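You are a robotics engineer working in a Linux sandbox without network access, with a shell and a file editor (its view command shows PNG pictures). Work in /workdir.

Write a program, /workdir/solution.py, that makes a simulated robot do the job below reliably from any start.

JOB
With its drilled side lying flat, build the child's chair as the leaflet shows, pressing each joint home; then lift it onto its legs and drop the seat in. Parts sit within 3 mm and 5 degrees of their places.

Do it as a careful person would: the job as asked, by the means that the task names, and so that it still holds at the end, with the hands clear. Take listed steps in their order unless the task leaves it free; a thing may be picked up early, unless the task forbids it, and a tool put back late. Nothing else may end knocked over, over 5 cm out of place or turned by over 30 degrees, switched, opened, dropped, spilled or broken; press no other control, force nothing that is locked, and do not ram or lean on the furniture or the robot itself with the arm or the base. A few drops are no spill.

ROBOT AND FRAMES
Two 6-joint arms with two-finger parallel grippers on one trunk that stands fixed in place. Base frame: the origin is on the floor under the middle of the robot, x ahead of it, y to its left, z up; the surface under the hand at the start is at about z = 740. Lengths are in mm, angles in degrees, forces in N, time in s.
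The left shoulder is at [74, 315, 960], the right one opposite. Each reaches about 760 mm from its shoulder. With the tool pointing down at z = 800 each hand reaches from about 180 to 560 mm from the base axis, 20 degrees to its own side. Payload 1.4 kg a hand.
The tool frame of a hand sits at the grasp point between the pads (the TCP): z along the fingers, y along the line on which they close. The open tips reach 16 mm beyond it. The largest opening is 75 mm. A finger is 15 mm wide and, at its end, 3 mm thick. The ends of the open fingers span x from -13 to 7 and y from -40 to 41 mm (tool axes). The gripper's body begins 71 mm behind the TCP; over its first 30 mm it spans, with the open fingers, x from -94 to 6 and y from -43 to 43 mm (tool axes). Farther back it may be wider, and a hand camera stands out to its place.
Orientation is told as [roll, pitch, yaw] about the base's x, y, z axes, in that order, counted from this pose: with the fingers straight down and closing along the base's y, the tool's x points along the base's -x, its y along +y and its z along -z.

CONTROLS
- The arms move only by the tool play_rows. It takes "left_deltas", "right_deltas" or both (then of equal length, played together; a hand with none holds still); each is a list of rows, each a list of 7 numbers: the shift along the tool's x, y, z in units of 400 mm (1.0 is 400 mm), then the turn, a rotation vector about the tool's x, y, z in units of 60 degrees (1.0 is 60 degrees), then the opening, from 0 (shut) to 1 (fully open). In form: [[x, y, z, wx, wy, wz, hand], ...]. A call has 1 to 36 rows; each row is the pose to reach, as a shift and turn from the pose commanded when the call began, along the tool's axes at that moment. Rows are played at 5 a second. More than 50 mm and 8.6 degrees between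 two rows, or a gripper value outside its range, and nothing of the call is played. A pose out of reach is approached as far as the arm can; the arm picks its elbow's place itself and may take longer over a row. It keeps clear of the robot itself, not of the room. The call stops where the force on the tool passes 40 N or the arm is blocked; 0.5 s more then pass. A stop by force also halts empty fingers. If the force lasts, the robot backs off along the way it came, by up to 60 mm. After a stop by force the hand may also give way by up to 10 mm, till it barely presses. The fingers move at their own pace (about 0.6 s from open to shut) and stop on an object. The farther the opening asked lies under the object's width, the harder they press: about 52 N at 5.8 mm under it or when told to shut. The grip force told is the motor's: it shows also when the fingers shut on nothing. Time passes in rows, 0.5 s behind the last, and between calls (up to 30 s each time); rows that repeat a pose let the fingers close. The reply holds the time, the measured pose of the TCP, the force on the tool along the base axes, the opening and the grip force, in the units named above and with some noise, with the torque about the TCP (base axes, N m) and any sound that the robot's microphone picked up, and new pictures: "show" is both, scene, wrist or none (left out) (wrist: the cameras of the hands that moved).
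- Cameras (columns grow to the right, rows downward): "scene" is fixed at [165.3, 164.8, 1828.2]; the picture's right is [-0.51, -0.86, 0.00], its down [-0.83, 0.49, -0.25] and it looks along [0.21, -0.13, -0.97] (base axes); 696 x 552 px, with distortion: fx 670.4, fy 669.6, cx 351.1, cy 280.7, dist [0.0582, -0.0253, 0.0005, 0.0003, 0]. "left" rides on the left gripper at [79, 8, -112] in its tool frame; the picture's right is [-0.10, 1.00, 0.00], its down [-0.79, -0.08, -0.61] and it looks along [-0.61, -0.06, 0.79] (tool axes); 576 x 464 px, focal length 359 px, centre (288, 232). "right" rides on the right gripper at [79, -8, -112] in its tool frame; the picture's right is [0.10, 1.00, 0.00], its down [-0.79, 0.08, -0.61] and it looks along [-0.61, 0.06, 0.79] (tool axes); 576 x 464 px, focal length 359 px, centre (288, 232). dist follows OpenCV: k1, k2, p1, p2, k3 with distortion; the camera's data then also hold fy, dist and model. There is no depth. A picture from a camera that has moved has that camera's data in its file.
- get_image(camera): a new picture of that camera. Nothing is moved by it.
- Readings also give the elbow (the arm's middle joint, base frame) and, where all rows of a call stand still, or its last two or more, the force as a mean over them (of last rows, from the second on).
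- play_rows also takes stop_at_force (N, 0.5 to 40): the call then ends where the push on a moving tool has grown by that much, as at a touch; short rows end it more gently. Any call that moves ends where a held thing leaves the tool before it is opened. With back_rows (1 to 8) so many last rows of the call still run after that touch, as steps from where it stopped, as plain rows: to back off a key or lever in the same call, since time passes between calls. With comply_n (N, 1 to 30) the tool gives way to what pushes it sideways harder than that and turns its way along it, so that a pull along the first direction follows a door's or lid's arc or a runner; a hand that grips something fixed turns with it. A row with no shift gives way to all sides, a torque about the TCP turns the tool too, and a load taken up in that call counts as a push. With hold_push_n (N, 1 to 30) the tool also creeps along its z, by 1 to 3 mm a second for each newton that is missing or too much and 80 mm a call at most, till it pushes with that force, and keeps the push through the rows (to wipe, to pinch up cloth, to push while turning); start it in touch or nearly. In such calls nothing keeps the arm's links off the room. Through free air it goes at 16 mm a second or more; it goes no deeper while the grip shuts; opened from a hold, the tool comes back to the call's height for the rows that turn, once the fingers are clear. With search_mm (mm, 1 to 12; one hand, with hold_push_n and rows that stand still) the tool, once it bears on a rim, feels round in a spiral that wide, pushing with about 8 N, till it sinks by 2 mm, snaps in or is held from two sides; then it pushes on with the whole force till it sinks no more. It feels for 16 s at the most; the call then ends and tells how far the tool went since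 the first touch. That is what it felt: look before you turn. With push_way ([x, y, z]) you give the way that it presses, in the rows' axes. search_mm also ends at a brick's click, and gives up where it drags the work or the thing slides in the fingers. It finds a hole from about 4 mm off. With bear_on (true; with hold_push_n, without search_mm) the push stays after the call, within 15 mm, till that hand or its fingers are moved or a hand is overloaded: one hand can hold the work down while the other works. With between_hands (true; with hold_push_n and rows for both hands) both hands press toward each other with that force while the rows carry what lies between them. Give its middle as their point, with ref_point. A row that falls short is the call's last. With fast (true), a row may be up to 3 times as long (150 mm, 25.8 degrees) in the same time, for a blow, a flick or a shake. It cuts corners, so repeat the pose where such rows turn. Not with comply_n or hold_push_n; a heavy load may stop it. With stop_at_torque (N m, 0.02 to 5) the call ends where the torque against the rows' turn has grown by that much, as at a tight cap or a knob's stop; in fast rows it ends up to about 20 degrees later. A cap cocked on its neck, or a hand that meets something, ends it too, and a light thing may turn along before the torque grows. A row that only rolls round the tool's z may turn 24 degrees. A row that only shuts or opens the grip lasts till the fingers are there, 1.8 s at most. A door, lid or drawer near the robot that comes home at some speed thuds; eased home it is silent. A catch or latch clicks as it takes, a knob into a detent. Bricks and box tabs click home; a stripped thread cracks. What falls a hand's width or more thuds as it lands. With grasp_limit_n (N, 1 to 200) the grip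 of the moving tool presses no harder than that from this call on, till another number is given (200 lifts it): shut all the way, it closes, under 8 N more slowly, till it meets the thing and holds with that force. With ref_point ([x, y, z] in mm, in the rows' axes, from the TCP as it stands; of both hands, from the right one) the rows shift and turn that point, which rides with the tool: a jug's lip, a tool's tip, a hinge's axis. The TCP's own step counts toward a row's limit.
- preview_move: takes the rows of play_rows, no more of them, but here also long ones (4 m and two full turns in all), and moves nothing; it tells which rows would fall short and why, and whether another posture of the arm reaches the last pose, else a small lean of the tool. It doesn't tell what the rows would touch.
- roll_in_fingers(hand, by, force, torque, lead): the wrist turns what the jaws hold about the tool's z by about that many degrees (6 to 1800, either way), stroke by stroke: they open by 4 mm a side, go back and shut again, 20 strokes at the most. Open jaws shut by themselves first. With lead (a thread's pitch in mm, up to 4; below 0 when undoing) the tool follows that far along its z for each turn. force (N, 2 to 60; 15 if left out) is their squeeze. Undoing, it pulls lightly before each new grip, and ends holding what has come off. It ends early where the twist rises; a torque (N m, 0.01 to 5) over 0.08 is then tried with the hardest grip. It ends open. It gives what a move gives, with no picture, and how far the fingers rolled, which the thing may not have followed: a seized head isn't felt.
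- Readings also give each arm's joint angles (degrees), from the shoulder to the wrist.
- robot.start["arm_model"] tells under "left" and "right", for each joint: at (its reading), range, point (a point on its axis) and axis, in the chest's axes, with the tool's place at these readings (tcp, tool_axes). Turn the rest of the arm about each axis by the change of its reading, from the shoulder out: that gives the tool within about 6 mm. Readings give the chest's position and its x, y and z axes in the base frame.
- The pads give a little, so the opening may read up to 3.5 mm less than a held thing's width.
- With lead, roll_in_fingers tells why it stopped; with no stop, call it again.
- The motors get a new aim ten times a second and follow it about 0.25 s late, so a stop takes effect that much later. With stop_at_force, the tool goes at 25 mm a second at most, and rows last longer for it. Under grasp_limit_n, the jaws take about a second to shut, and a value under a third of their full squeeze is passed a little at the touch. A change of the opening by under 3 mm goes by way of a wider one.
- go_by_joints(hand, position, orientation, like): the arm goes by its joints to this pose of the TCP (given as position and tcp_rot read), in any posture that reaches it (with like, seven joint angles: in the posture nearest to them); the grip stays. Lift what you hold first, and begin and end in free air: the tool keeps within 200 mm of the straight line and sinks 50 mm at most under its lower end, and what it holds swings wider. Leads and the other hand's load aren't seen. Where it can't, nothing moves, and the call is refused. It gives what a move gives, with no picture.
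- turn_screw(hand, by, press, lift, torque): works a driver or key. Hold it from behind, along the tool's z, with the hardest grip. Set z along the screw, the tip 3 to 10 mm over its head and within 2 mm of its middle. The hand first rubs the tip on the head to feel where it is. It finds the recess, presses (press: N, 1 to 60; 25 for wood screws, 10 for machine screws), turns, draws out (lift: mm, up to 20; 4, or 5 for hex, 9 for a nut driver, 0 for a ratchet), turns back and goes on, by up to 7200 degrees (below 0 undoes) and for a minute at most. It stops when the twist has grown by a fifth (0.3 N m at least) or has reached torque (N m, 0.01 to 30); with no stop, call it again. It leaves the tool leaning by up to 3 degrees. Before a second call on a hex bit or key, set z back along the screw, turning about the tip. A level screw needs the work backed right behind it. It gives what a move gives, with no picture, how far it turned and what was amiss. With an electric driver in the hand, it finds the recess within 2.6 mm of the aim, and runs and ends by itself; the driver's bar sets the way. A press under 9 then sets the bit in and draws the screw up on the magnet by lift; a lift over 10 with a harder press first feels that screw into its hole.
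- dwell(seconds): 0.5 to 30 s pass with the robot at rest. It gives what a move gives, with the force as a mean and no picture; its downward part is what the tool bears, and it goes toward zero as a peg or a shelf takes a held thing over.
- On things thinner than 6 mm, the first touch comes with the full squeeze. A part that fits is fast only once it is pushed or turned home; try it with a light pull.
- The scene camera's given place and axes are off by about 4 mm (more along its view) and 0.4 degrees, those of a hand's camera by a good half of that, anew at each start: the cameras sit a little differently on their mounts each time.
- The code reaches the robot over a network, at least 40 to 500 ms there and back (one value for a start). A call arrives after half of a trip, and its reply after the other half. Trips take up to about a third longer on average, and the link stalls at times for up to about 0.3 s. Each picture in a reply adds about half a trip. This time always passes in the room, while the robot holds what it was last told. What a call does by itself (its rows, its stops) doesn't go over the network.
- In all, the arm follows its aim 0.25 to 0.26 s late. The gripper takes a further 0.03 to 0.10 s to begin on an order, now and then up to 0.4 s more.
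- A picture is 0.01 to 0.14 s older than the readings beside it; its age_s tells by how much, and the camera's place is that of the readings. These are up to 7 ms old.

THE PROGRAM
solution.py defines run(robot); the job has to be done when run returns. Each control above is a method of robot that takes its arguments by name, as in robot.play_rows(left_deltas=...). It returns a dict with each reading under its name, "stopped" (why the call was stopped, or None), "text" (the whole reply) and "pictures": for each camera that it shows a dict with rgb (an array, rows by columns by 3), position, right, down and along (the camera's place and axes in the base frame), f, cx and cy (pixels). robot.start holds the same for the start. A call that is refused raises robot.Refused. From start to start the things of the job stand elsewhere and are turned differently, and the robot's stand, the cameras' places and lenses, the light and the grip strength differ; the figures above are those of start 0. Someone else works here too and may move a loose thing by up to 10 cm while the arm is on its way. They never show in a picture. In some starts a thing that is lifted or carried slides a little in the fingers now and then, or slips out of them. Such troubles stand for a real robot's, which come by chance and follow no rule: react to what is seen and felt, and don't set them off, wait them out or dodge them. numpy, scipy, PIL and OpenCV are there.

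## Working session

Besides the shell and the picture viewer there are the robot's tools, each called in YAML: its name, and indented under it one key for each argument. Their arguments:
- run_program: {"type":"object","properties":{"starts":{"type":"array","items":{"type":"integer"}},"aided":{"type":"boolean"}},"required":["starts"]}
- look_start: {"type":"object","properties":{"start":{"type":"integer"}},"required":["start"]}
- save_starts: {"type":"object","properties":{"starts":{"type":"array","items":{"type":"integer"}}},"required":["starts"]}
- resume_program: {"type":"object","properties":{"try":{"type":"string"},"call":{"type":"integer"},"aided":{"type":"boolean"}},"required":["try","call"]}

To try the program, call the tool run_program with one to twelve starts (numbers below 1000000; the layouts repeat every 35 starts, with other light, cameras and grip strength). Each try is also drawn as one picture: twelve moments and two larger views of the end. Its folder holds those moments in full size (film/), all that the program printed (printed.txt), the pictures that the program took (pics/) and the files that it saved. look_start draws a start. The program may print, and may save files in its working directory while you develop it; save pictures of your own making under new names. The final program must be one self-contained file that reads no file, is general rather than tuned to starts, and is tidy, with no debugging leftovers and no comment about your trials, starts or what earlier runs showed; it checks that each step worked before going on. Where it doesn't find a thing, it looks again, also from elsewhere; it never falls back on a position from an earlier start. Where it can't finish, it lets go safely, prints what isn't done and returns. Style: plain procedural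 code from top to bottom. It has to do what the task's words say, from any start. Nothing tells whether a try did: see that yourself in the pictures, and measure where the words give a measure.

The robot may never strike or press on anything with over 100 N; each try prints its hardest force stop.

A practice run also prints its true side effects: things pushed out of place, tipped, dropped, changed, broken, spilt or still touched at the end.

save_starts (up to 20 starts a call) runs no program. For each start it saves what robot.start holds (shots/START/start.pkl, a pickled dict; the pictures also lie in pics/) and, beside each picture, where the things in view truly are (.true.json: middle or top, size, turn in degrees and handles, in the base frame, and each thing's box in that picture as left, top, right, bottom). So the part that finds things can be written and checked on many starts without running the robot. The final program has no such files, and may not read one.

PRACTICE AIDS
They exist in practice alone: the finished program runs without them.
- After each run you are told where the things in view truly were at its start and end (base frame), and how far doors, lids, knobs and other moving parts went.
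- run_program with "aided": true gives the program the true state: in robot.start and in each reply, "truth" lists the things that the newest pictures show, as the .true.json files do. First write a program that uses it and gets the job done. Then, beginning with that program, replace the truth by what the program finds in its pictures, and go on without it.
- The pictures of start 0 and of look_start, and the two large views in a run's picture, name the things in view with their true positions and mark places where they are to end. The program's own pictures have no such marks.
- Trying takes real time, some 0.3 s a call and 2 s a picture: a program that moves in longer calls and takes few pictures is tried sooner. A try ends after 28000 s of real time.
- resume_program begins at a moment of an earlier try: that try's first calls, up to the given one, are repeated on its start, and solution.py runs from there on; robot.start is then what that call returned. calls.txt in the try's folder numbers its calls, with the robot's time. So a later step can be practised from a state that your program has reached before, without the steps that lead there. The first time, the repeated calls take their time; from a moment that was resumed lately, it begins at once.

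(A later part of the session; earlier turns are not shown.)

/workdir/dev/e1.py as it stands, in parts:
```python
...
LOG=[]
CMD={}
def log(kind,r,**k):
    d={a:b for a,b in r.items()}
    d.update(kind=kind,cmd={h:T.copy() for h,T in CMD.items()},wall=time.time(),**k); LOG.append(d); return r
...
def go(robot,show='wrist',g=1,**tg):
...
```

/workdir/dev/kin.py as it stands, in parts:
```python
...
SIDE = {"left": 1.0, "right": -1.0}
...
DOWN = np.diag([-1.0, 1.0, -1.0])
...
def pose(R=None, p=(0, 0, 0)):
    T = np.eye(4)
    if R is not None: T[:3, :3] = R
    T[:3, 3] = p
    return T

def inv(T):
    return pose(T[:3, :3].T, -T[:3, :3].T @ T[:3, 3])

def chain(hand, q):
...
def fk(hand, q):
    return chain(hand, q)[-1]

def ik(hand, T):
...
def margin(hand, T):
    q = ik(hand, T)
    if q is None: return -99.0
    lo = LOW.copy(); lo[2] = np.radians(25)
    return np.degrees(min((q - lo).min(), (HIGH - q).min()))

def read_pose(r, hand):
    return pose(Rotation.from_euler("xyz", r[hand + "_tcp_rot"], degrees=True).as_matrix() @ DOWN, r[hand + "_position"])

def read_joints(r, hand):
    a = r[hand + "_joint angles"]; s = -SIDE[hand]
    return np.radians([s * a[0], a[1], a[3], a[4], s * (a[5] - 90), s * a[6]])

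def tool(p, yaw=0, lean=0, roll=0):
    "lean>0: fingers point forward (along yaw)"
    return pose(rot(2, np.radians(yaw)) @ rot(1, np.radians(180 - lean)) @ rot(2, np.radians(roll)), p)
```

View /workdir/v/m.png

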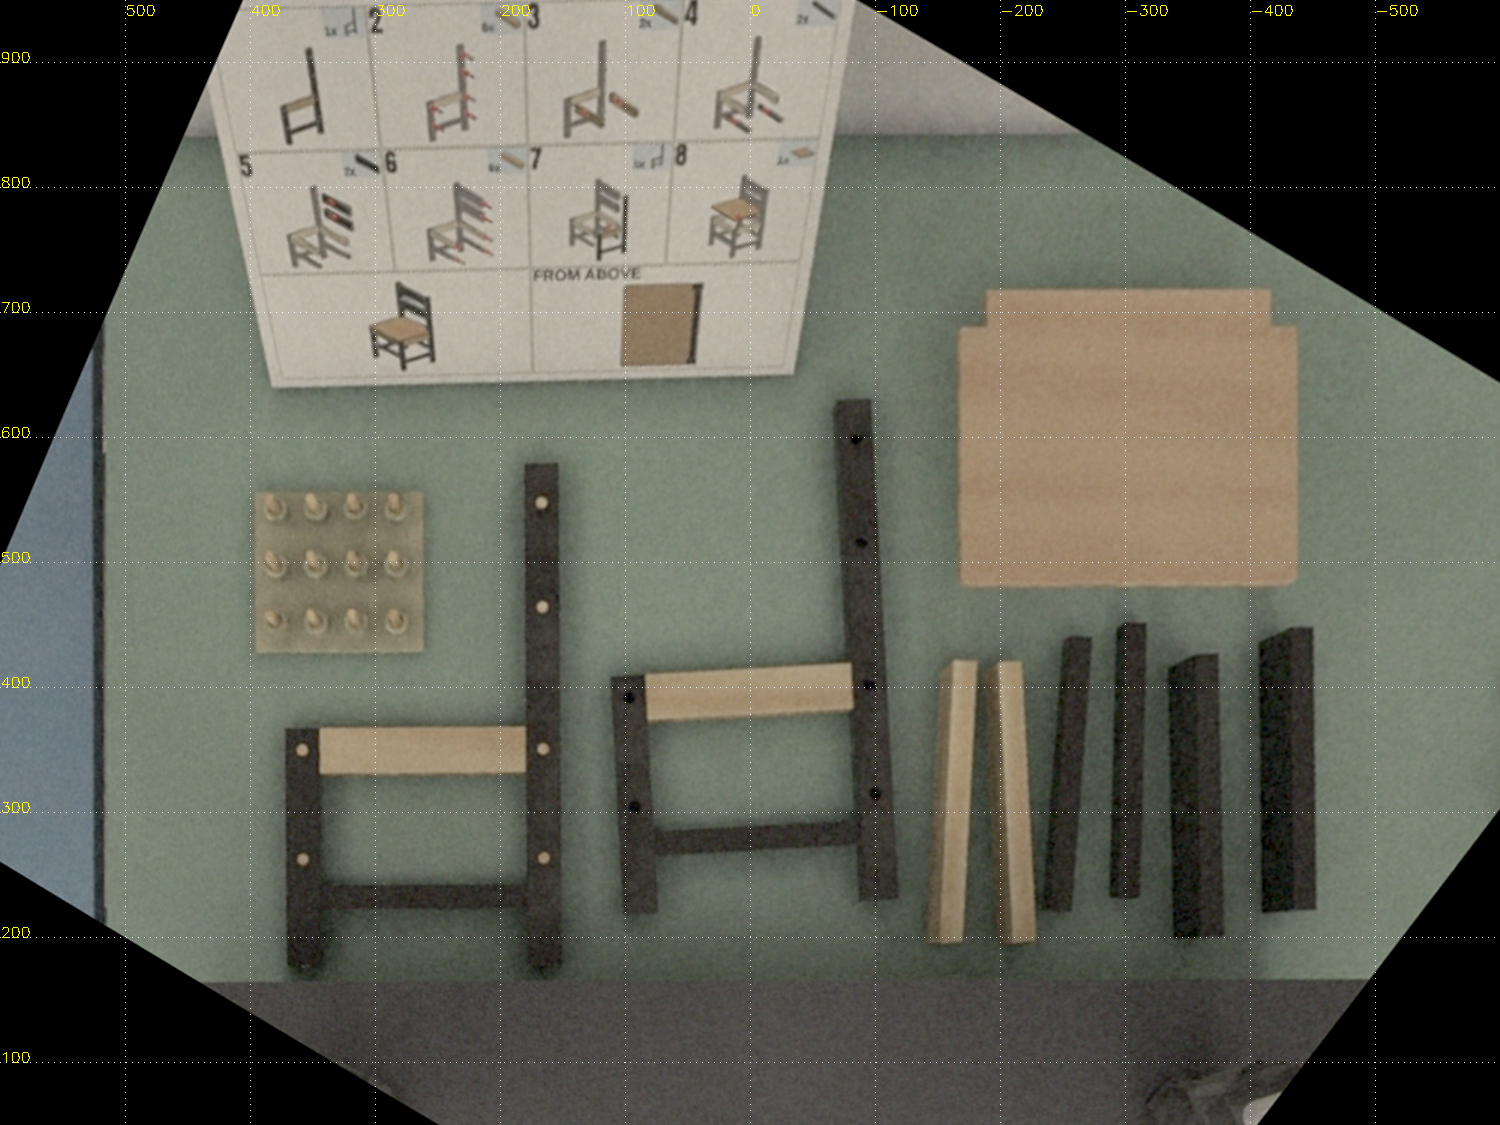

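```bash
cd /workdir; python3 - <<'E'
s=open('dev/e1.py').read()
open('dev/eb.py','w').write(s[:s.index('def run')]+'''
PARK={h:fk(h,np.radians([70*SIDE[h],-20,90,70,0,0])) for h in SIDE}
def thing(r,name): return [t for t in r['truth'] if t['name'].startswith(name)]
''')
E
cat > dev/e2.py <<'E'
def run(robot):
  try:
    for h in SIDE:
        T=read_pose(robot.start,h); T[:3,:3]=DOWN; CMD[h]=T
    log('start',robot.start)
    for h in SIDE:
        T=PARK[h]
        r=robot.go_by_joints(hand=h,position=list(T[:3,3]),orientation=list(Rotation.from_matrix(T[:3,:3]@DOWN).as_euler('xyz',degrees=True)))
        CMD[h]=T; log('gbj',r)
    log('img',robot.get_image(camera='scene'))
    c=np.array(thing(robot.start,'left side')[0]['centre'])
    rng=np.random.default_rng(1)
    for h in SIDE:
        n=0
        while n<24:
            tg=c+(-60,0,0)+(np.array((0,250,0)) if h=='left' and n%2 else 0)+rng.normal(size=3)*(20,20,0)
            az=np.degrees(np.arctan2(tg[1]-300*SIDE[h],tg[0]-60))
            T=tool((0,0,0),az+rng.uniform(-60,60),rng.uniform(-20,45),rng.uniform(-110,110))
            T[:3,3]=tg-T[:3,:3]@(np.array((79,0,-112))+rng.uniform(230,380)*np.array((-.37,0,.93)))
            low=min((T@np.array([*p,1]))[2] for p in [(0,40,16),(0,-40,16),(100,0,-112),(-94,43,-71),(-94,-43,-71)])
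            if margin(h,T)<4 or low<815 or (T@(100,0,-112,1))[0]<200 or T[0,3]<230: continue
            r=go(robot,**{h:T}); n+=1
            if 'reach' in r['text']: print(r['text'][-300:]); break
        # stiffness: press on the mat
        p=c+(100,30,60); az=np.degrees(np.arctan2(p[1]-300*SIDE[h],p[0]-60))
        T=tool(p,az,35); go(robot,g=0,**{h:T})
        for k in range(14):
            T=CMD[h].copy(); T[2,3]-=40 if k==0 else 8
            r=go(robot,g=0,show='wrist' if k%2 else None,**{h:T})
            print(h,T[2,3],r[h+'_position'],r[h+'_force'],r['stopped'])
            if abs(r[h+'_force'][2])>28 or r['stopped']: break
        T=CMD[h].copy(); T[2,3]=880;go(robot,g=0,**{h:T})
        go(robot,show=None,**{h:PARK[h]})
  finally:
    pickle.dump(LOG,open('log.pkl','wb'))
E
cat dev/kin.py dev/eb.py dev/e2.py > solution.py
```

```text
(no output)
```

run_program:
  starts: [0,5]
  aided: true

```text
start 0: the program ran to its end; ended at 244 s after 79 calls; force stops 2, the hardest at 40 N; side effects: none; picture: runs/004_start0/film.png
truly, at the start (base frame, mm): left side frame middle [422.0, 3.0, 749.0], turned -87.0 degrees; chair dowel middle [449.0, 378.0, 765.0], turned -90.0 degrees; chair dowel middle [449.0, 346.0, 765.0], turned -90.0 degrees; chair dowel middle [449.0, 314.0, 765.0], turned -90.0 degrees; chair dowel middle [449.0, 282.0, 765.0], turned -90.0 degrees; chair dowel middle [494.0, 378.0, 765.0], turned -90.0 degrees; chair dowel middle [494.0, 346.0, 765.0], turned -90.0 degrees; chair dowel middle [494.0, 314.0, 765.0], turned -90.0 degrees; chair dowel middle [494.0, 282.0, 765.0], turned -90.0 degrees; chair dowel middle [539.0, 378.0, 765.0], turned -90.0 degrees; chair dowel middle [539.0, 346.0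, 765.0], turned -90.0 degrees; chair dowel middle [539.0, 314.0, 765.0], turned -90.0 degrees; chair dowel middle [539.0, 282.0, 765.0], turned -90.0 degrees; drop-in seat middle [575.0, -280.0, 797.0], turned -90.0 degrees; pine seat rail middle [303.0, -159.0, 758.0], turned -93.0 degrees; pine seat rail middle [302.0, -206.0, 758.0], turned -87.0 degrees
truly, at the end (base frame, mm): left side frame middle [422.0, 3.0, 749.0], turned -87.0 degrees; chair dowel middle [449.0, 378.0, 765.0], turned -90.0 degrees; chair dowel middle [449.0, 346.0, 765.0], turned -90.0 degrees; chair dowel middle [449.0, 314.0, 765.0], turned -90.0 degrees; chair dowel middle [449.0, 282.0, 765.0], turned -90.0 degrees; chair dowel middle [494.0, 378.0, 765.0], turned -90.0 degrees; chair dowel middle [494.0, 346.0, 765.0], turned -90.0 degrees; chair dowel middle [494.0, 314.0, 765.0], turned -90.0 degrees; chair dowel middle [494.0, 282.0, 765.0], turned -90.0 degrees; chair dowel middle [539.0, 378.0, 765.0], turned -90.0 degrees; chair dowel middle [539.0, 346.0, 765.0], turned -90.0 degrees; chair dowel middle [539.0, 314.0, 765.0], turned -90.0 degrees; chair dowel middle [539.0, 282.0, 765.0], turned -90.0 degrees; drop-in seat middle [575.0, -280.0, 797.0], turned -90.0 degrees; pine seat rail middle [303.0, -159.0, 758.0], turned -93.0 degrees; pine seat rail middle [302.0, -206.0, 758.0], turned -87.0 degrees
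3, -0.03, -0.01]
right_finger_gap: 74.9
right_grip_force: 0.0
right_joint angles: [-69.8, -20.0, 0.0, 90.1, 69.8, 90.2, 0.2]
right_elbow: [35.8, -234.0, 1208.1]
left joints allow a turn about the tool's z of: [120.0, -120.0]
chest position: [0.2, -0.1, 959.9]
chest axes: [[1.0, 0.0, 0.0], [0.0, 1.0, 0.0], [0.0, 0.0, 1.0]]
stops so far: 1, the hardest at 40 N
stopped in row 4 (left hand): the force on the tool passed its limit at 40 N (the readings are from after the stop); the commanded pose is now the measured one
left 697.0 [523.9, 32.5, 761.7] [0.9, -1.0, 0.5] stopped in row 4 (left hand): the force on the tool passed its limit at 40 N (the readings are from after the stop); the commanded pose is now the measured one
right 769.0 [523.8, 30.4, 770.6] [-2.5, -2.1, 0.9] None
right 761.0 [524.7, 30.7, 764.0] [-1.2, -0.7, 1.6] None
right 753.0 [524.5, 31.1, 763.4] [-1.7, -0.9, 4.9] None
right 745.0 [524.5, 30.8, 762.7] [-3.3, -3.0, 6.6] None
right 737.0 [524.7, 30.9, 762.1] [-5.8, -5.2, 10.0] None
right 729.0 [524.6, 30.9, 761.4] [-8.5, -6.6, 13.6] None
right 721.0 [524.4, 30.9, 760.7] [-10.9, -6.6, 17.0] None
right 713.0 [524.6, 31.3, 759.9] [-13.1, -9.6, 20.0] None
right 705.0 [524.8, 31.0, 759.4] [-14.9, -10.5, 23.2] None
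right 697.0 [524.8, 31.0, 758.8] [-16.1, -11.6, 26.6] None
right 689.0 [525.1, 31.0, 758.0] [-17.4, -12.2, 27.6] None
time: 235.7
left_position: [158.5, 543.2, 1202.4]
left_tcp_rot: [0.7, -40.0, 69.0]
left_force: [0.2, -0.8, 0.2]
left_ft_torque: [0.01, 0.06, 0.02]
left_finger_gap: 74.6
left_grip_force: 0.1
left_joint angles: [-66.9, -8.7, 0.0, 62.3, 86.4, 92.0, 1.6]
left_elbow: [51.9, 282.1, 1220.9]
right_position: [525.2, 30.3, 763.5]
right_tcp_rot: [-0.6, -33.2, 35.8]
right_force: [1.0, 2.0, 1.2]
right_ft_torque: [-0.07, 0.07, -0.02]
right_finger_gap: 0.0
right_grip_force: 0.0
right_joint angles: [35.5, 59.2, 0.0, 69.5, 18.0, 90.5, -0.2]
right_elbow: [261.1, -156.9, 1095.0]
right joints allow a turn about the tool's z of: [120.0, -120.0]
chest position: [0.2, -0.0, 959.9]
chest axes: [[1.0, 0.0, 0.0], [0.0, 1.0, 0.0], [0.0, 0.0, 1.0]]
stops so far: 2, the hardest at 40 N
stopped in row 2 (right hand): the force on the tool passed its limit at 40 N (the readings are from after the stop); the commanded pose is now the measured one
right 681.0 [525.2, 30.3, 763.5] [1.0, 2.0, 1.2] stopped in row 2 (right hand): the force on the tool passed its limit at 40 N (the readings are from after the stop); the commanded pose is now the measured one

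start 5: the program ran to its end; ended at 149 s after 54 calls; force stops 1, the hardest at 40 N; side effects: none; picture: runs/004_start5/film.png
truly, at the start (base frame, mm): left side frame middle [383.0, -93.0, 749.0], turned -84.0 degrees; chair dowel middle [449.0, 278.0, 765.0], turned -90.0 degrees; chair dowel middle [449.0, 246.0, 765.0], turned -90.0 degrees; chair dowel middle [449.0, 214.0, 765.0], turned -90.0 degrees; chair dowel middle [449.0, 182.0, 765.0], turned -90.0 degrees; chair dowel middle [494.0, 278.0, 765.0], turned -90.0 degrees; chair dowel middle [494.0, 246.0, 765.0], turned -90.0 degrees; chair dowel middle [494.0, 214.0, 765.0], turned -90.0 degrees; chair dowel middle [494.0, 182.0, 765.0], turned -90.0 degrees; chair dowel middle [539.0, 278.0, 765.0], turned -90.0 degrees; chair dowel middle [539.0, 246.0, 765.0], turned -90.0 degrees; chair dowel middle [539.0, 214.0, 765.0], turned -90.0 degrees; chair dowel middle [539.0, 182.0, 765.0], turned -90.0 degrees; drop-in seat middle [575.0, -380.0, 797.0], turned -90.0 degrees; pine seat rail middle [314.0, -254.0, 758.0], turned -90.0 degrees; pine seat rail middle [301.0, -298.0, 758.0], turned -94.0 degrees
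truly, at the end (base frame, mm): left side frame middle [383.0, -93.0, 749.0], turned -84.0 degrees; chair dowel middle [449.0, 278.0, 765.0], turned -90.0 degrees; chair dowel middle [449.0, 246.0, 765.0], turned -90.0 degrees; chair dowel middle [449.0, 214.0, 765.0], turned -90.0 degrees; chair dowel middle [449.0, 182.0, 765.0], turned -90.0 degrees; chair dowel middle [494.0, 278.0, 765.0], turned -90.0 degrees; chair dowel middle [494.0, 246.0, 765.0], turned -90.0 degrees; chair dowel middle [494.0, 214.0, 765.0], turned -90.0 degrees; chair dowel middle [494.0, 182.0, 765.0], turned -90.0 degrees; chair dowel middle [539.0, 278.0, 765.0], turned -90.0 degrees; chair dowel middle [539.0, 246.0, 765.0], turned -90.0 degrees; chair dowel middle [539.0, 214.0, 765.0], turned -90.0 degrees; chair dowel middle [539.0, 182.0, 765.0], turned -90.0 degrees; drop-in seat middle [575.0, -380.0, 797.0], turned -90.0 degrees; pine seat rail middle [314.0, -254.0, 758.0], turned -90.0 degrees; pine seat rail middle [301.0, -298.0, 758.0], turned -94.0 degrees
grip_force: 0.1
right_joint angles: [-70.0, -19.7, 0.0, 89.5, 70.1, 90.0, -0.1]
right_elbow: [35.9, -234.9, 1209.1]
left joints allow a turn about the tool's z of: [0.0, -200.0]
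chest position: [0.1, 0.1, 959.9]
chest axes: [[1.0, 0.0, 0.0], [0.0, 1.0, 0.0], [0.0, 0.0, 1.0]]
left 769.0 [496.1, -44.0, 775.6] [0.2, -0.6, 0.1] None
left 761.0 [496.5, -44.1, 767.1] [-1.1, 0.6, 1.3] None
left 753.0 [495.8, -43.8, 763.0] [-3.5, 2.1, 3.2] None
left 745.0 [495.8, -43.7, 762.4] [-6.2, 4.0, 6.0] None
left 737.0 [495.6, -43.9, 761.9] [-7.4, 6.3, 10.1] None
left 729.0 [495.6, -43.8, 761.2] [-9.9, 6.9, 12.9] None
left 721.0 [495.6, -43.9, 760.5] [-10.4, 8.1, 17.2] None
left 713.0 [495.5, -44.1, 760.0] [-12.7, 8.9, 19.3] None
left 705.0 [495.5, -44.1, 759.4] [-14.5, 11.3, 23.3] None
left 697.0 [495.8, -44.4, 758.9] [-16.0, 12.2, 26.6] None
left 689.0 [495.8, -44.3, 758.3] [-17.6, 12.3, 30.1] None
right 769.0 [483.3, -60.0, 772.1] [0.8, -0.6, 1.1] None
right 761.0 [483.9, -60.9, 765.2] [-0.1, 0.4, 1.3] None
right 753.0 [483.2, -61.3, 760.4] [-1.7, -0.7, 4.9] None
right 745.0 [483.2, -61.3, 759.9] [-4.4, -2.1, 9.1] None
right 737.0 [483.3, -61.1, 759.3] [-9.3, -4.7, 14.0] None
right 729.0 [483.3, -60.8, 758.6] [-11.5, -5.9, 18.3] None
right 721.0 [483.4, -61.0, 758.0] [-14.4, -7.2, 23.5] None
right 713.0 [483.3, -61.1, 757.4] [-17.2, -9.3, 27.8] None
time: 140.9
left_position: [133.1, 548.5, 1135.0]
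left_tcp_rot: [0.4, -39.2, 72.9]
left_force: [0.4, 0.3, 0.1]
left_ft_torque: [-0.01, 0.0, 0.0]
left_finger_gap: 75.1
left_grip_force: 0.0
left_joint angles: [-73.5, -19.6, 0.0, 89.5, 70.8, 90.0, -0.5]
left_elbow: [40.9, 234.0, 1208.8]
right_position: [484.0, -61.8, 760.7]
right_tcp_rot: [-0.1, -34.6, 29.7]
right_force: [1.4, 1.0, 1.6]
right_ft_torque: [-0.07, 0.12, -0.03]
right_finger_gap: 0.0
right_grip_force: 0.3
right_joint angles: [29.3, 42.9, 0.0, 103.2, -0.7, 89.8, -0.3]
right_elbow: [234.0, -201.9, 1153.0]
right joints allow a turn about the tool's z of: [120.0, -120.0]
chest position: [-0.0, -0.1, 960.2]
chest axes: [[1.0, 0.0, 0.0], [0.0, 1.0, 0.0], [0.0, 0.0, 1.0]]
stops so far: 1, the hardest at 40 N
stopped in row 3 (right hand): the force on the tool passed its limit at 40 N (the readings are from after the stop); the commanded pose is now the measured one
right 705.0 [484.0, -61.8, 760.7] [1.4, 1.0, 1.6] stopped in row 3 (right hand): the force on the tool passed its limit at 40 N (the readings are from after the stop); the commanded pose is now the measured one
```

```bash
cd /workdir/dev; grep -i -n "reach\|short" ../runs/004_start*/printed.txt | cut -c1-400; python3 - <<'E'
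from kin import *
import pickle
np.set_printoptions(precision=2,suppress=True,linewidth=200)
def jac(h,q):
    C=chain(h,q); ax=[2,1,1,1,0,2]; J=np.zeros((6,6))
    for i in range(6):
        a=C[i][:3,ax[i]]; J[:3,i]=np.cross(a,C[6][:3,3]-C[i][:3,3])/1000; J[3:,i]=a
    return J
for s in (0,5):
  L=pickle.load(open(f'../runs/004_start{s}/log.pkl','rb'))
  print(L[-1]['wall']-L[0]['wall'])
  for d in L:
    for k in d:
      if 'reach' in k: print(k,d[k],np.degrees(ik('left',d['cmd']['left'])))
  for h in SIDE:
    X=[];Y=[];bad=False
    for i,d in enumerate(L[3:]):
        if d['kind']!='go': continue
        if any('reach' in k and h in k for k in d) or (d['stopped'] and h in d['stopped']): break
        if np.allclose(d['cmd'][h],L[i+2]['cmd'][h]): continue
        q=read_joints(d,h); dq=ik(h,d['cmd'][h])-q
        tau=-jac(h,q).T@np.r_[d.get(h+'_mean force',d[h+'_force']),d[h+'_ft_torque']]
        X.append(dq);Y.append(tau)
    X=np.array(X);Y=np.array(Y)
    if len(X)<10: continue
    print(s,h,len(X),'K',(X*Y).sum(0)/(X*X).sum(0),'res',(Y-X*(X*Y).sum(0)/(X*X).sum(0)).std(0))
    print('  free dq min/max',np.degrees(X[:24].min(0)),np.degrees(X[:24].max(0)))
    print('  last',np.degrees(X[-1]),Y[-1])
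    E=np.array([np.degrees(ik(h,read_pose(d,h))-read_joints(d,h)) for d in L if d['kind']=='go']); print('  ik-q',E.std(0))
  # noise on a parked arm
  A=np.array([d['right_position']+d['right_tcp_rot']+d['right_joint angles'] for d in L[6:16]]); print(A.std(0))
E
```

```text
209.31166768074036
right hand out of reach, approached as far as the arm can row 26 (row 26: joint 4 at its end (1 is at the shoulder); short by 12.0 mm and 2.0 degrees) [ 70. -20.  90.  70.  -0.  -0.]
0 left 34 K [25.04 73.22 58.58 14.8   5.01  3.21] res [0.15 0.64 0.94 0.73 0.06 0.08]
  free dq min/max [-0.33 -0.39 -0.74 -0.57 -0.49 -0.52] [0.25 0.85 0.51 0.52 0.39 0.51]
  last [-0.02  6.99  0.87 -8.37 -0.2  -0.2 ] [ 0.07  9.04  0.23 -2.23 -0.02  0.01]
  ik-q [0.05 0.04 0.06 0.05 0.05 0.05]
0 right 36 K [12.8  78.36 60.58 12.76  1.39 10.72] res [0.2  0.85 0.98 0.86 0.07 0.1 ]
  free dq min/max [-0.06 -0.99 -1.03 -0.55 -0.55 -0.26] [0.54 0.54 0.73 0.88 0.36 0.67]
  last [  0.28   8.1    1.79 -11.19   0.1    0.3 ] [-0.23 11.44  1.74 -2.45  0.06 -0.03]
  ik-q [0.03 0.04 0.07 0.06 0.07 0.04]
[0.19 0.09 0.17 0.04 0.05 0.04 0.   0.   0.   0.05 0.   0.   0.  ]
134.75018954277039
left hand out of reach, approached as far as the arm can row 30 (row 30: the arm would meet the robot's body; short by 16.0 mm and 3.0 degrees) [-71.49  15.45 127.53   8.29 -15.5   76.03]
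5 right 33 K [45.4  73.47 65.81 12.22 -3.75 -0.27] res [0.18 0.69 0.81 0.64 0.09 0.07]
  free dq min/max [-0.44 -0.68 -1.05 -0.47 -0.55 -0.61] [0.29 0.78 0.55 0.61 0.4  0.65]
  last [-0.14  6.85  0.24 -7.09  0.2   0.2 ] [-0.33  8.94 -0.17 -1.84  0.11 -0.01]
  ik-q [0.03 0.04 0.06 0.06 0.04 0.03]
[0.06 0.07 0.07 0.   0.04 0.   0.   0.   0.   0.   0.   0.   0.  ]
```

```bash
cd /workdir/dev; cat > c1.py <<'E'
import pickle,numpy as np,cv2
rows=[]
for s in [0,3,6,11,21,27]:
    d=pickle.load(open(f'../shots/{s}/start.pkl','rb')); r=[]
    for cam in ['scene','right']:
        rgb=d['pictures'][cam]['rgb']
        g=np.log(cv2.GaussianBlur(rgb.astype('f4'),(0,0),1)+6)
        L=g.mean(2);C=g[...,0]-g[...,1];Y=g[...,1]-g[...,2]
        G=g[...,1]-(g[...,0]+g[...,2])/2
        m=G>np.percentile(G,88); m0=[np.median(a[m]) for a in (L,C,Y)]
        print(s,cam,np.median(rgb[m],0),np.round(m0,2))
        H=[np.histogram2d(-(a-a0).ravel(),(C-m0[1]).ravel(),bins=(200,200),range=(rg,(-.2,.6)))[0] for a,a0,rg in((L,m0[0],(-1,2)),(Y,m0[2],(-.4,.4)))]
        H=[cv2.applyColorMap((np.log1p(h)*40).clip(0,255).astype('u1'),cv2.COLORMAP_JET) for h in H]
        for h in H: h[:,::25]|=60
        H[0][::33]|=60;H[1][::25]|=60
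        r+=[cv2.resize(rgb[...,::-1],(250,200),interpolation=cv2.INTER_AREA)]+H
    rows.append(np.hstack(r))
cv2.imwrite('../v/m.png',np.vstack(rows))
E
python3 c1.py
```

```text
0 scene [65. 76. 60.] [ 4.3  -0.13  0.21]
0 right [102. 110.  89.] [ 4.66 -0.07  0.2 ]
3 scene [72. 87. 79.] [ 4.44 -0.16  0.09]
3 right [ 97. 116. 103.] [ 4.71 -0.16  0.11]
6 scene [78. 94. 78.] [ 4.49 -0.17  0.17]
6 right [ 99. 120. 104.] [ 4.73 -0.17  0.14]
11 scene [65. 84. 77.] [ 4.4  -0.23  0.07]
11 right [106. 133. 122.] [ 4.83 -0.21  0.08]
21 scene [88. 95. 75.] [ 4.51 -0.07  0.22]
21 right [108. 117.  94.] [ 4.71 -0.07  0.21]
27 scene [80. 92. 78.] [ 4.49 -0.13  0.15]
27 right [ 94. 110.  95.] [ 4.66 -0.15  0.14]
```

View /workdir/v/m.png

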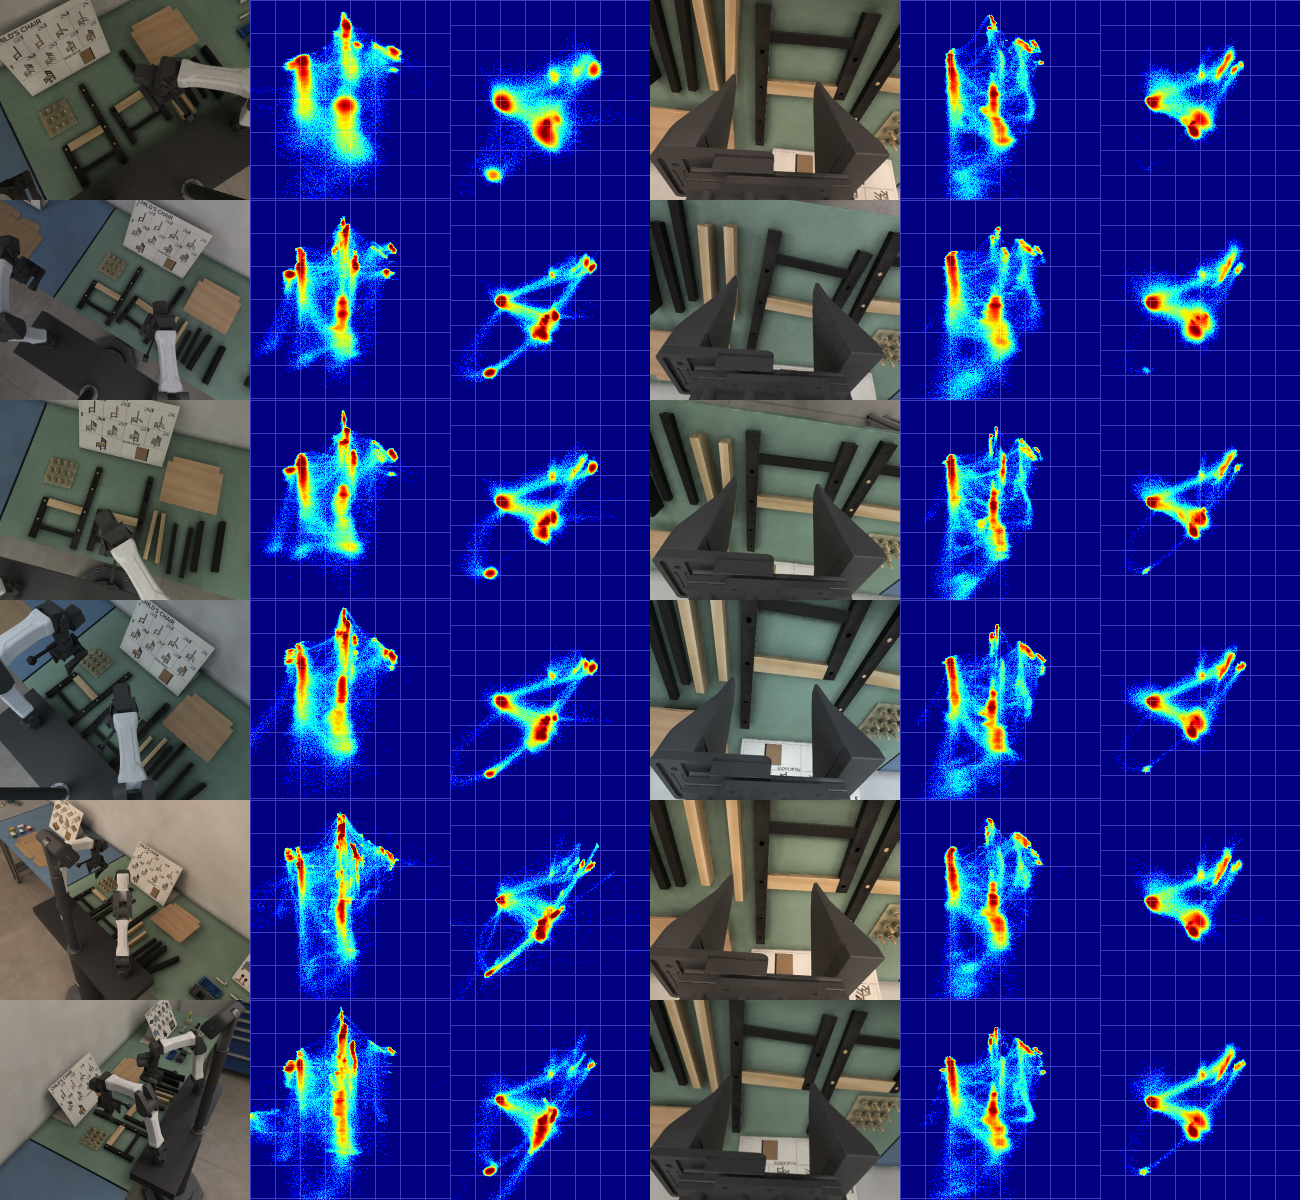

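```bash
cd /workdir/dev; cat > vis0.py <<'E'
import cv2, numpy as np
from scipy.spatial import ConvexHull
from kin import *
MAT, DARK, PALE, BLOCK, ROBOT = range(5)

def solid(corners, colour, round_=False):
    corners = np.array(corners, float)
    planes = np.unique(ConvexHull(corners).equations.round(6), axis=0)
    on = np.abs(corners @ planes[:, :3].T + planes[:, 3]) < 1e-2
    edges = []
    for a in range(len(planes)):
        for b in range(a):
            ends = np.flatnonzero(on[:, a] & on[:, b])
            if len(ends) == 2: edges.append((*ends, a, b))
    return dict(corners=corners, planes=planes, edges=np.array(edges), colour=colour, round=round_)

def box(x, y, z, colour):
    return solid([(a, b, c) for a in x for b in y for c in z], colour)

def apply(T, X):
    return np.asarray(X, float) @ T[:3, :3].T + T[:3, 3]

def project(view, X):
    x, y = X[..., 0] / X[..., 2], X[..., 1] / X[..., 2]
    k1, k2, p1, p2, k3 = view["dist"]
    r = x * x + y * y
    s = 1 + r * (k1 + r * (k2 + r * k3))
    return np.stack([x * s + 2 * p1 * x * y + p2 * (r + 2 * x * x), y * s + p1 * (r + 2 * y * y) + 2 * p2 * x * y], -1) * view["f"] + view["c"]

def step(x): return 0.5 + 0.5 * np.tanh(x)

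def make_view(pic, mat=None):
    rgb = pic["rgb"].astype("f4")
    g = np.log(cv2.GaussianBlur(rgb, (0, 0), 0.9) + 6)
    F = np.dstack([g.mean(2), g[..., 0] - g[..., 1], g[..., 1] - g[..., 2]])
    green = F[..., 2] - F[..., 1]
    if mat is None: mat = np.median(F[green > np.percentile(green, 97) - 0.06], axis=0)
    L, C, Y = np.moveaxis(F - mat, 2, 0)
    m = step((0.085 - C) / 0.04); pale = step((C + Y - 0.22) / 0.06) * (1 - m)
    dark = (1 - m * step((L + 1.0) / 0.15)) * (1 - pale) * step((-0.5 - L) / 0.15)
    return dict(rgb=rgb, f=np.array([pic["f"], pic.get("fy", pic["f"])]), c=np.array([pic["cx"], pic["cy"]]) - 0.5, dist=pic.get("dist", np.zeros(5)),
                kind=np.dstack([m, dark, pale, pale]).astype("f4"), mat=mat)

def cast(bodies, origin, rays):
    depth = np.full(len(rays), np.inf); colour = np.full(len(rays), MAT)
    for T, solids in bodies:
        o = apply(inv(T), origin); d = rays @ T[:3, :3]
        for s in solids:
            N = s["planes"]; den = d @ N[:, :3].T + 1e-12
            t = -(N[:, :3] @ o + N[:, 3]) / den
            t0 = np.where(den < 0, t, -np.inf).max(1); t1 = np.where(den > 0, t, np.inf).min(1)
            hit = (t0 < t1) & (t0 > 0) & (t0 < depth)
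            depth[hit] = t0[hit]; colour[hit] = s["colour"]
    return depth, colour

def outline(view, Tc, T, solids, bodies, spacing=5, clear=3.0):
    M = inv(Tc) @ T; eye = inv(M)[:3, 3]; out = []
    for k, s in enumerate(solids):
        front = s["planes"][:, :3] @ eye + s["planes"][:, 3] > 0
        for i, j, a, b in s["edges"]:
            if not (front[a] or front[b]): continue
            p, q = s["corners"][i], s["corners"][j]; length = np.linalg.norm(q - p)
            n = int(length * view["f"][0] / np.linalg.norm((p + q) / 2 - eye) / spacing) + 1
            t = (np.arange(n)[:, None] + 0.5) / n
            out.append(np.c_[p + t * (q - p), np.tile([*((q - p) / length), s["colour"], k, i, j], (n, 1)), t])
    E = np.vstack(out); X = apply(M, E[:, :3])
    ok = (X[:, 2] > 30) & (np.abs(X[:, :2]).max(1) < 0.9 * X[:, 2]); E, X = E[ok], X[ok]
    u = project(view, X); tang = project(view, X + E[:, 3:6] @ M[:3, :3].T) - u
    tang /= np.linalg.norm(tang, axis=1)[:, None] + 1e-9
    nrm = tang[:, ::-1] * (1, -1); off = np.c_[nrm, 0 * u[:, 0]] * X[:, 2:] / view["f"][0]
    rays = np.vstack([X + k * off for k in (0, -clear, -0.3, 0.3, clear)]) @ Tc[:3, :3].T
    depth, col = cast(bodies, Tc[:3, 3], rays); depth = depth.reshape(5, -1); col = col.reshape(5, -1)
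    own = col == E[:, 6]
    h, w = view["rgb"].shape[:2]
    ok = (depth[0] > 1 - 0.5 / X[:, 2]) & (own[1] == own[2]) & (col[3] == col[4]) & (col[1] == col[2]) & (own[2] != own[3]) & (col != ROBOT).all(0) & (u > 5).all(1) & (u < (w - 6, h - 6)).all(1)
    nrm[own[3]] *= -1
    return E[ok], u[ok], nrm[ok]

def sample(img, u):
    u = u.astype("f4"); return cv2.remap(img, u[..., 0], u[..., 1], cv2.INTER_LINEAR, borderMode=cv2.BORDER_REPLICATE)

def find_edges(view, u, nrm, colour, reach):
    t = np.arange(-2 * reach - 8, 2 * reach + 9) / 2
    line = u[:, None] + t[None, :, None] * nrm[:, None]; along = (nrm[:, ::-1] * (1, -1))[:, None]
    rows = np.arange(len(u))
    own = sample(view["kind"], line)[rows, :, colour]
    rgb = sum(sample(view["rgb"], line + k * along) for k in (-2, -1, 0, 1, 2)) / 5
    score = own[:, 3:-13] * (1 - own[:, 13:-3])
    slope = np.linalg.norm(rgb[:, 10:-6] - rgb[:, 6:-10], axis=2)
    slope_n = slope / (slope * (score > 0.3) + 1e-3).max(1)[:, None]
    k = (np.minimum(score, 0.5) * (0.5 + slope_n.clip(0, 1)) * (1 - 0.3 * (t[8:-8] / reach) ** 2)).argmax(1)
    good = score[rows, k] > 0.3
    win = rgb[rows[:, None], k[:, None] + np.arange(17)]
    way = win[:, 12:15].mean(1) - win[:, 2:5].mean(1)
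    g = np.einsum("ntc,nc->nt", win[:, 2:] - win[:, :-2], way); x = np.arange(-7, 8) / 2
    g = g * (np.abs(x) < 2.6); g = np.maximum(g - 0.3 * g.max(1)[:, None], 0)
    return t[k + 8] + (g * x).sum(1) / (g.sum(1) + 1e-9), good

def twist(v): return pose(Rotation.from_rotvec(v[3:]).as_matrix(), v[:3])
def mount(h):
    s=SIDE[h]; R=np.array([[-.0975*s,.9952,0],[-.7869,-.0771*s,-.6123],[-.6094,-.0597*s,.7906]]).T
    return pose(Rotation.from_matrix(R).as_matrix(),(79.1,7.75*s,-111.5))
def scene_pose(c): return pose(Rotation.from_matrix(np.array([c['right'],c['down'],c['along']]).T).as_matrix(),c['position'])
def frame_solids(g=(28,190,36,48,66,9,9,190)):
    return [box((-200,200),(-110,-110+g[0]),(-9,9),DARK),box((-200,g[1]-200),(110-g[0],110),(-9,9),DARK),
            box((g[7]-200-g[2],g[7]-200),(g[0]-110,110-g[0]),(-g[5],g[5]),PALE),box((g[3]-200,g[4]-200),(g[0]-110,110-g[0]),(-g[6],g[6]),DARK)]
def draw(view,items,scale=2):
    im=cv2.resize((255*(view['rgb']/255)**.7).astype('u1'),None,fx=scale,fy=scale,interpolation=cv2.INTER_CUBIC)[...,::-1].copy()
    for u,c in items:
        for p in u: cv2.circle(im,tuple((((p+.5)*scale-.5)*16).astype(int)),16,c,-1,cv2.LINE_AA,4)
    return im
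E
python3 - <<'E'
import pickle,cv2,numpy as np
L=pickle.load(open('../runs/003_start0/log.pkl','rb'))
ims=[]
for i in (7,8,9):
    im=L[i]['pictures']['right']['rgb']; print(L[i]['right_finger_gap'])
    im=(255*(im/255.)**.6).astype('u1')
    if i!=8:
        b=cv2.resize(im[150:],None,fx=3,fy=3,interpolation=cv2.INTER_CUBIC)
        for x in range(0,576,50): b[::5,x*3]=255; cv2.putText(b,str(x),(x*3,12),0,.5,(255,255,0))
        for y in range(150,464,50): b[(y-150)*3,::5]=255; cv2.putText(b,str(y),(0,(y-150)*3),0,.5,(255,255,0))
        ims.append(b[:820])
cv2.imwrite('../v/m.png',np.vstack(ims)[...,::-1])
E
```

```text
74.9
9.1
0.0
```

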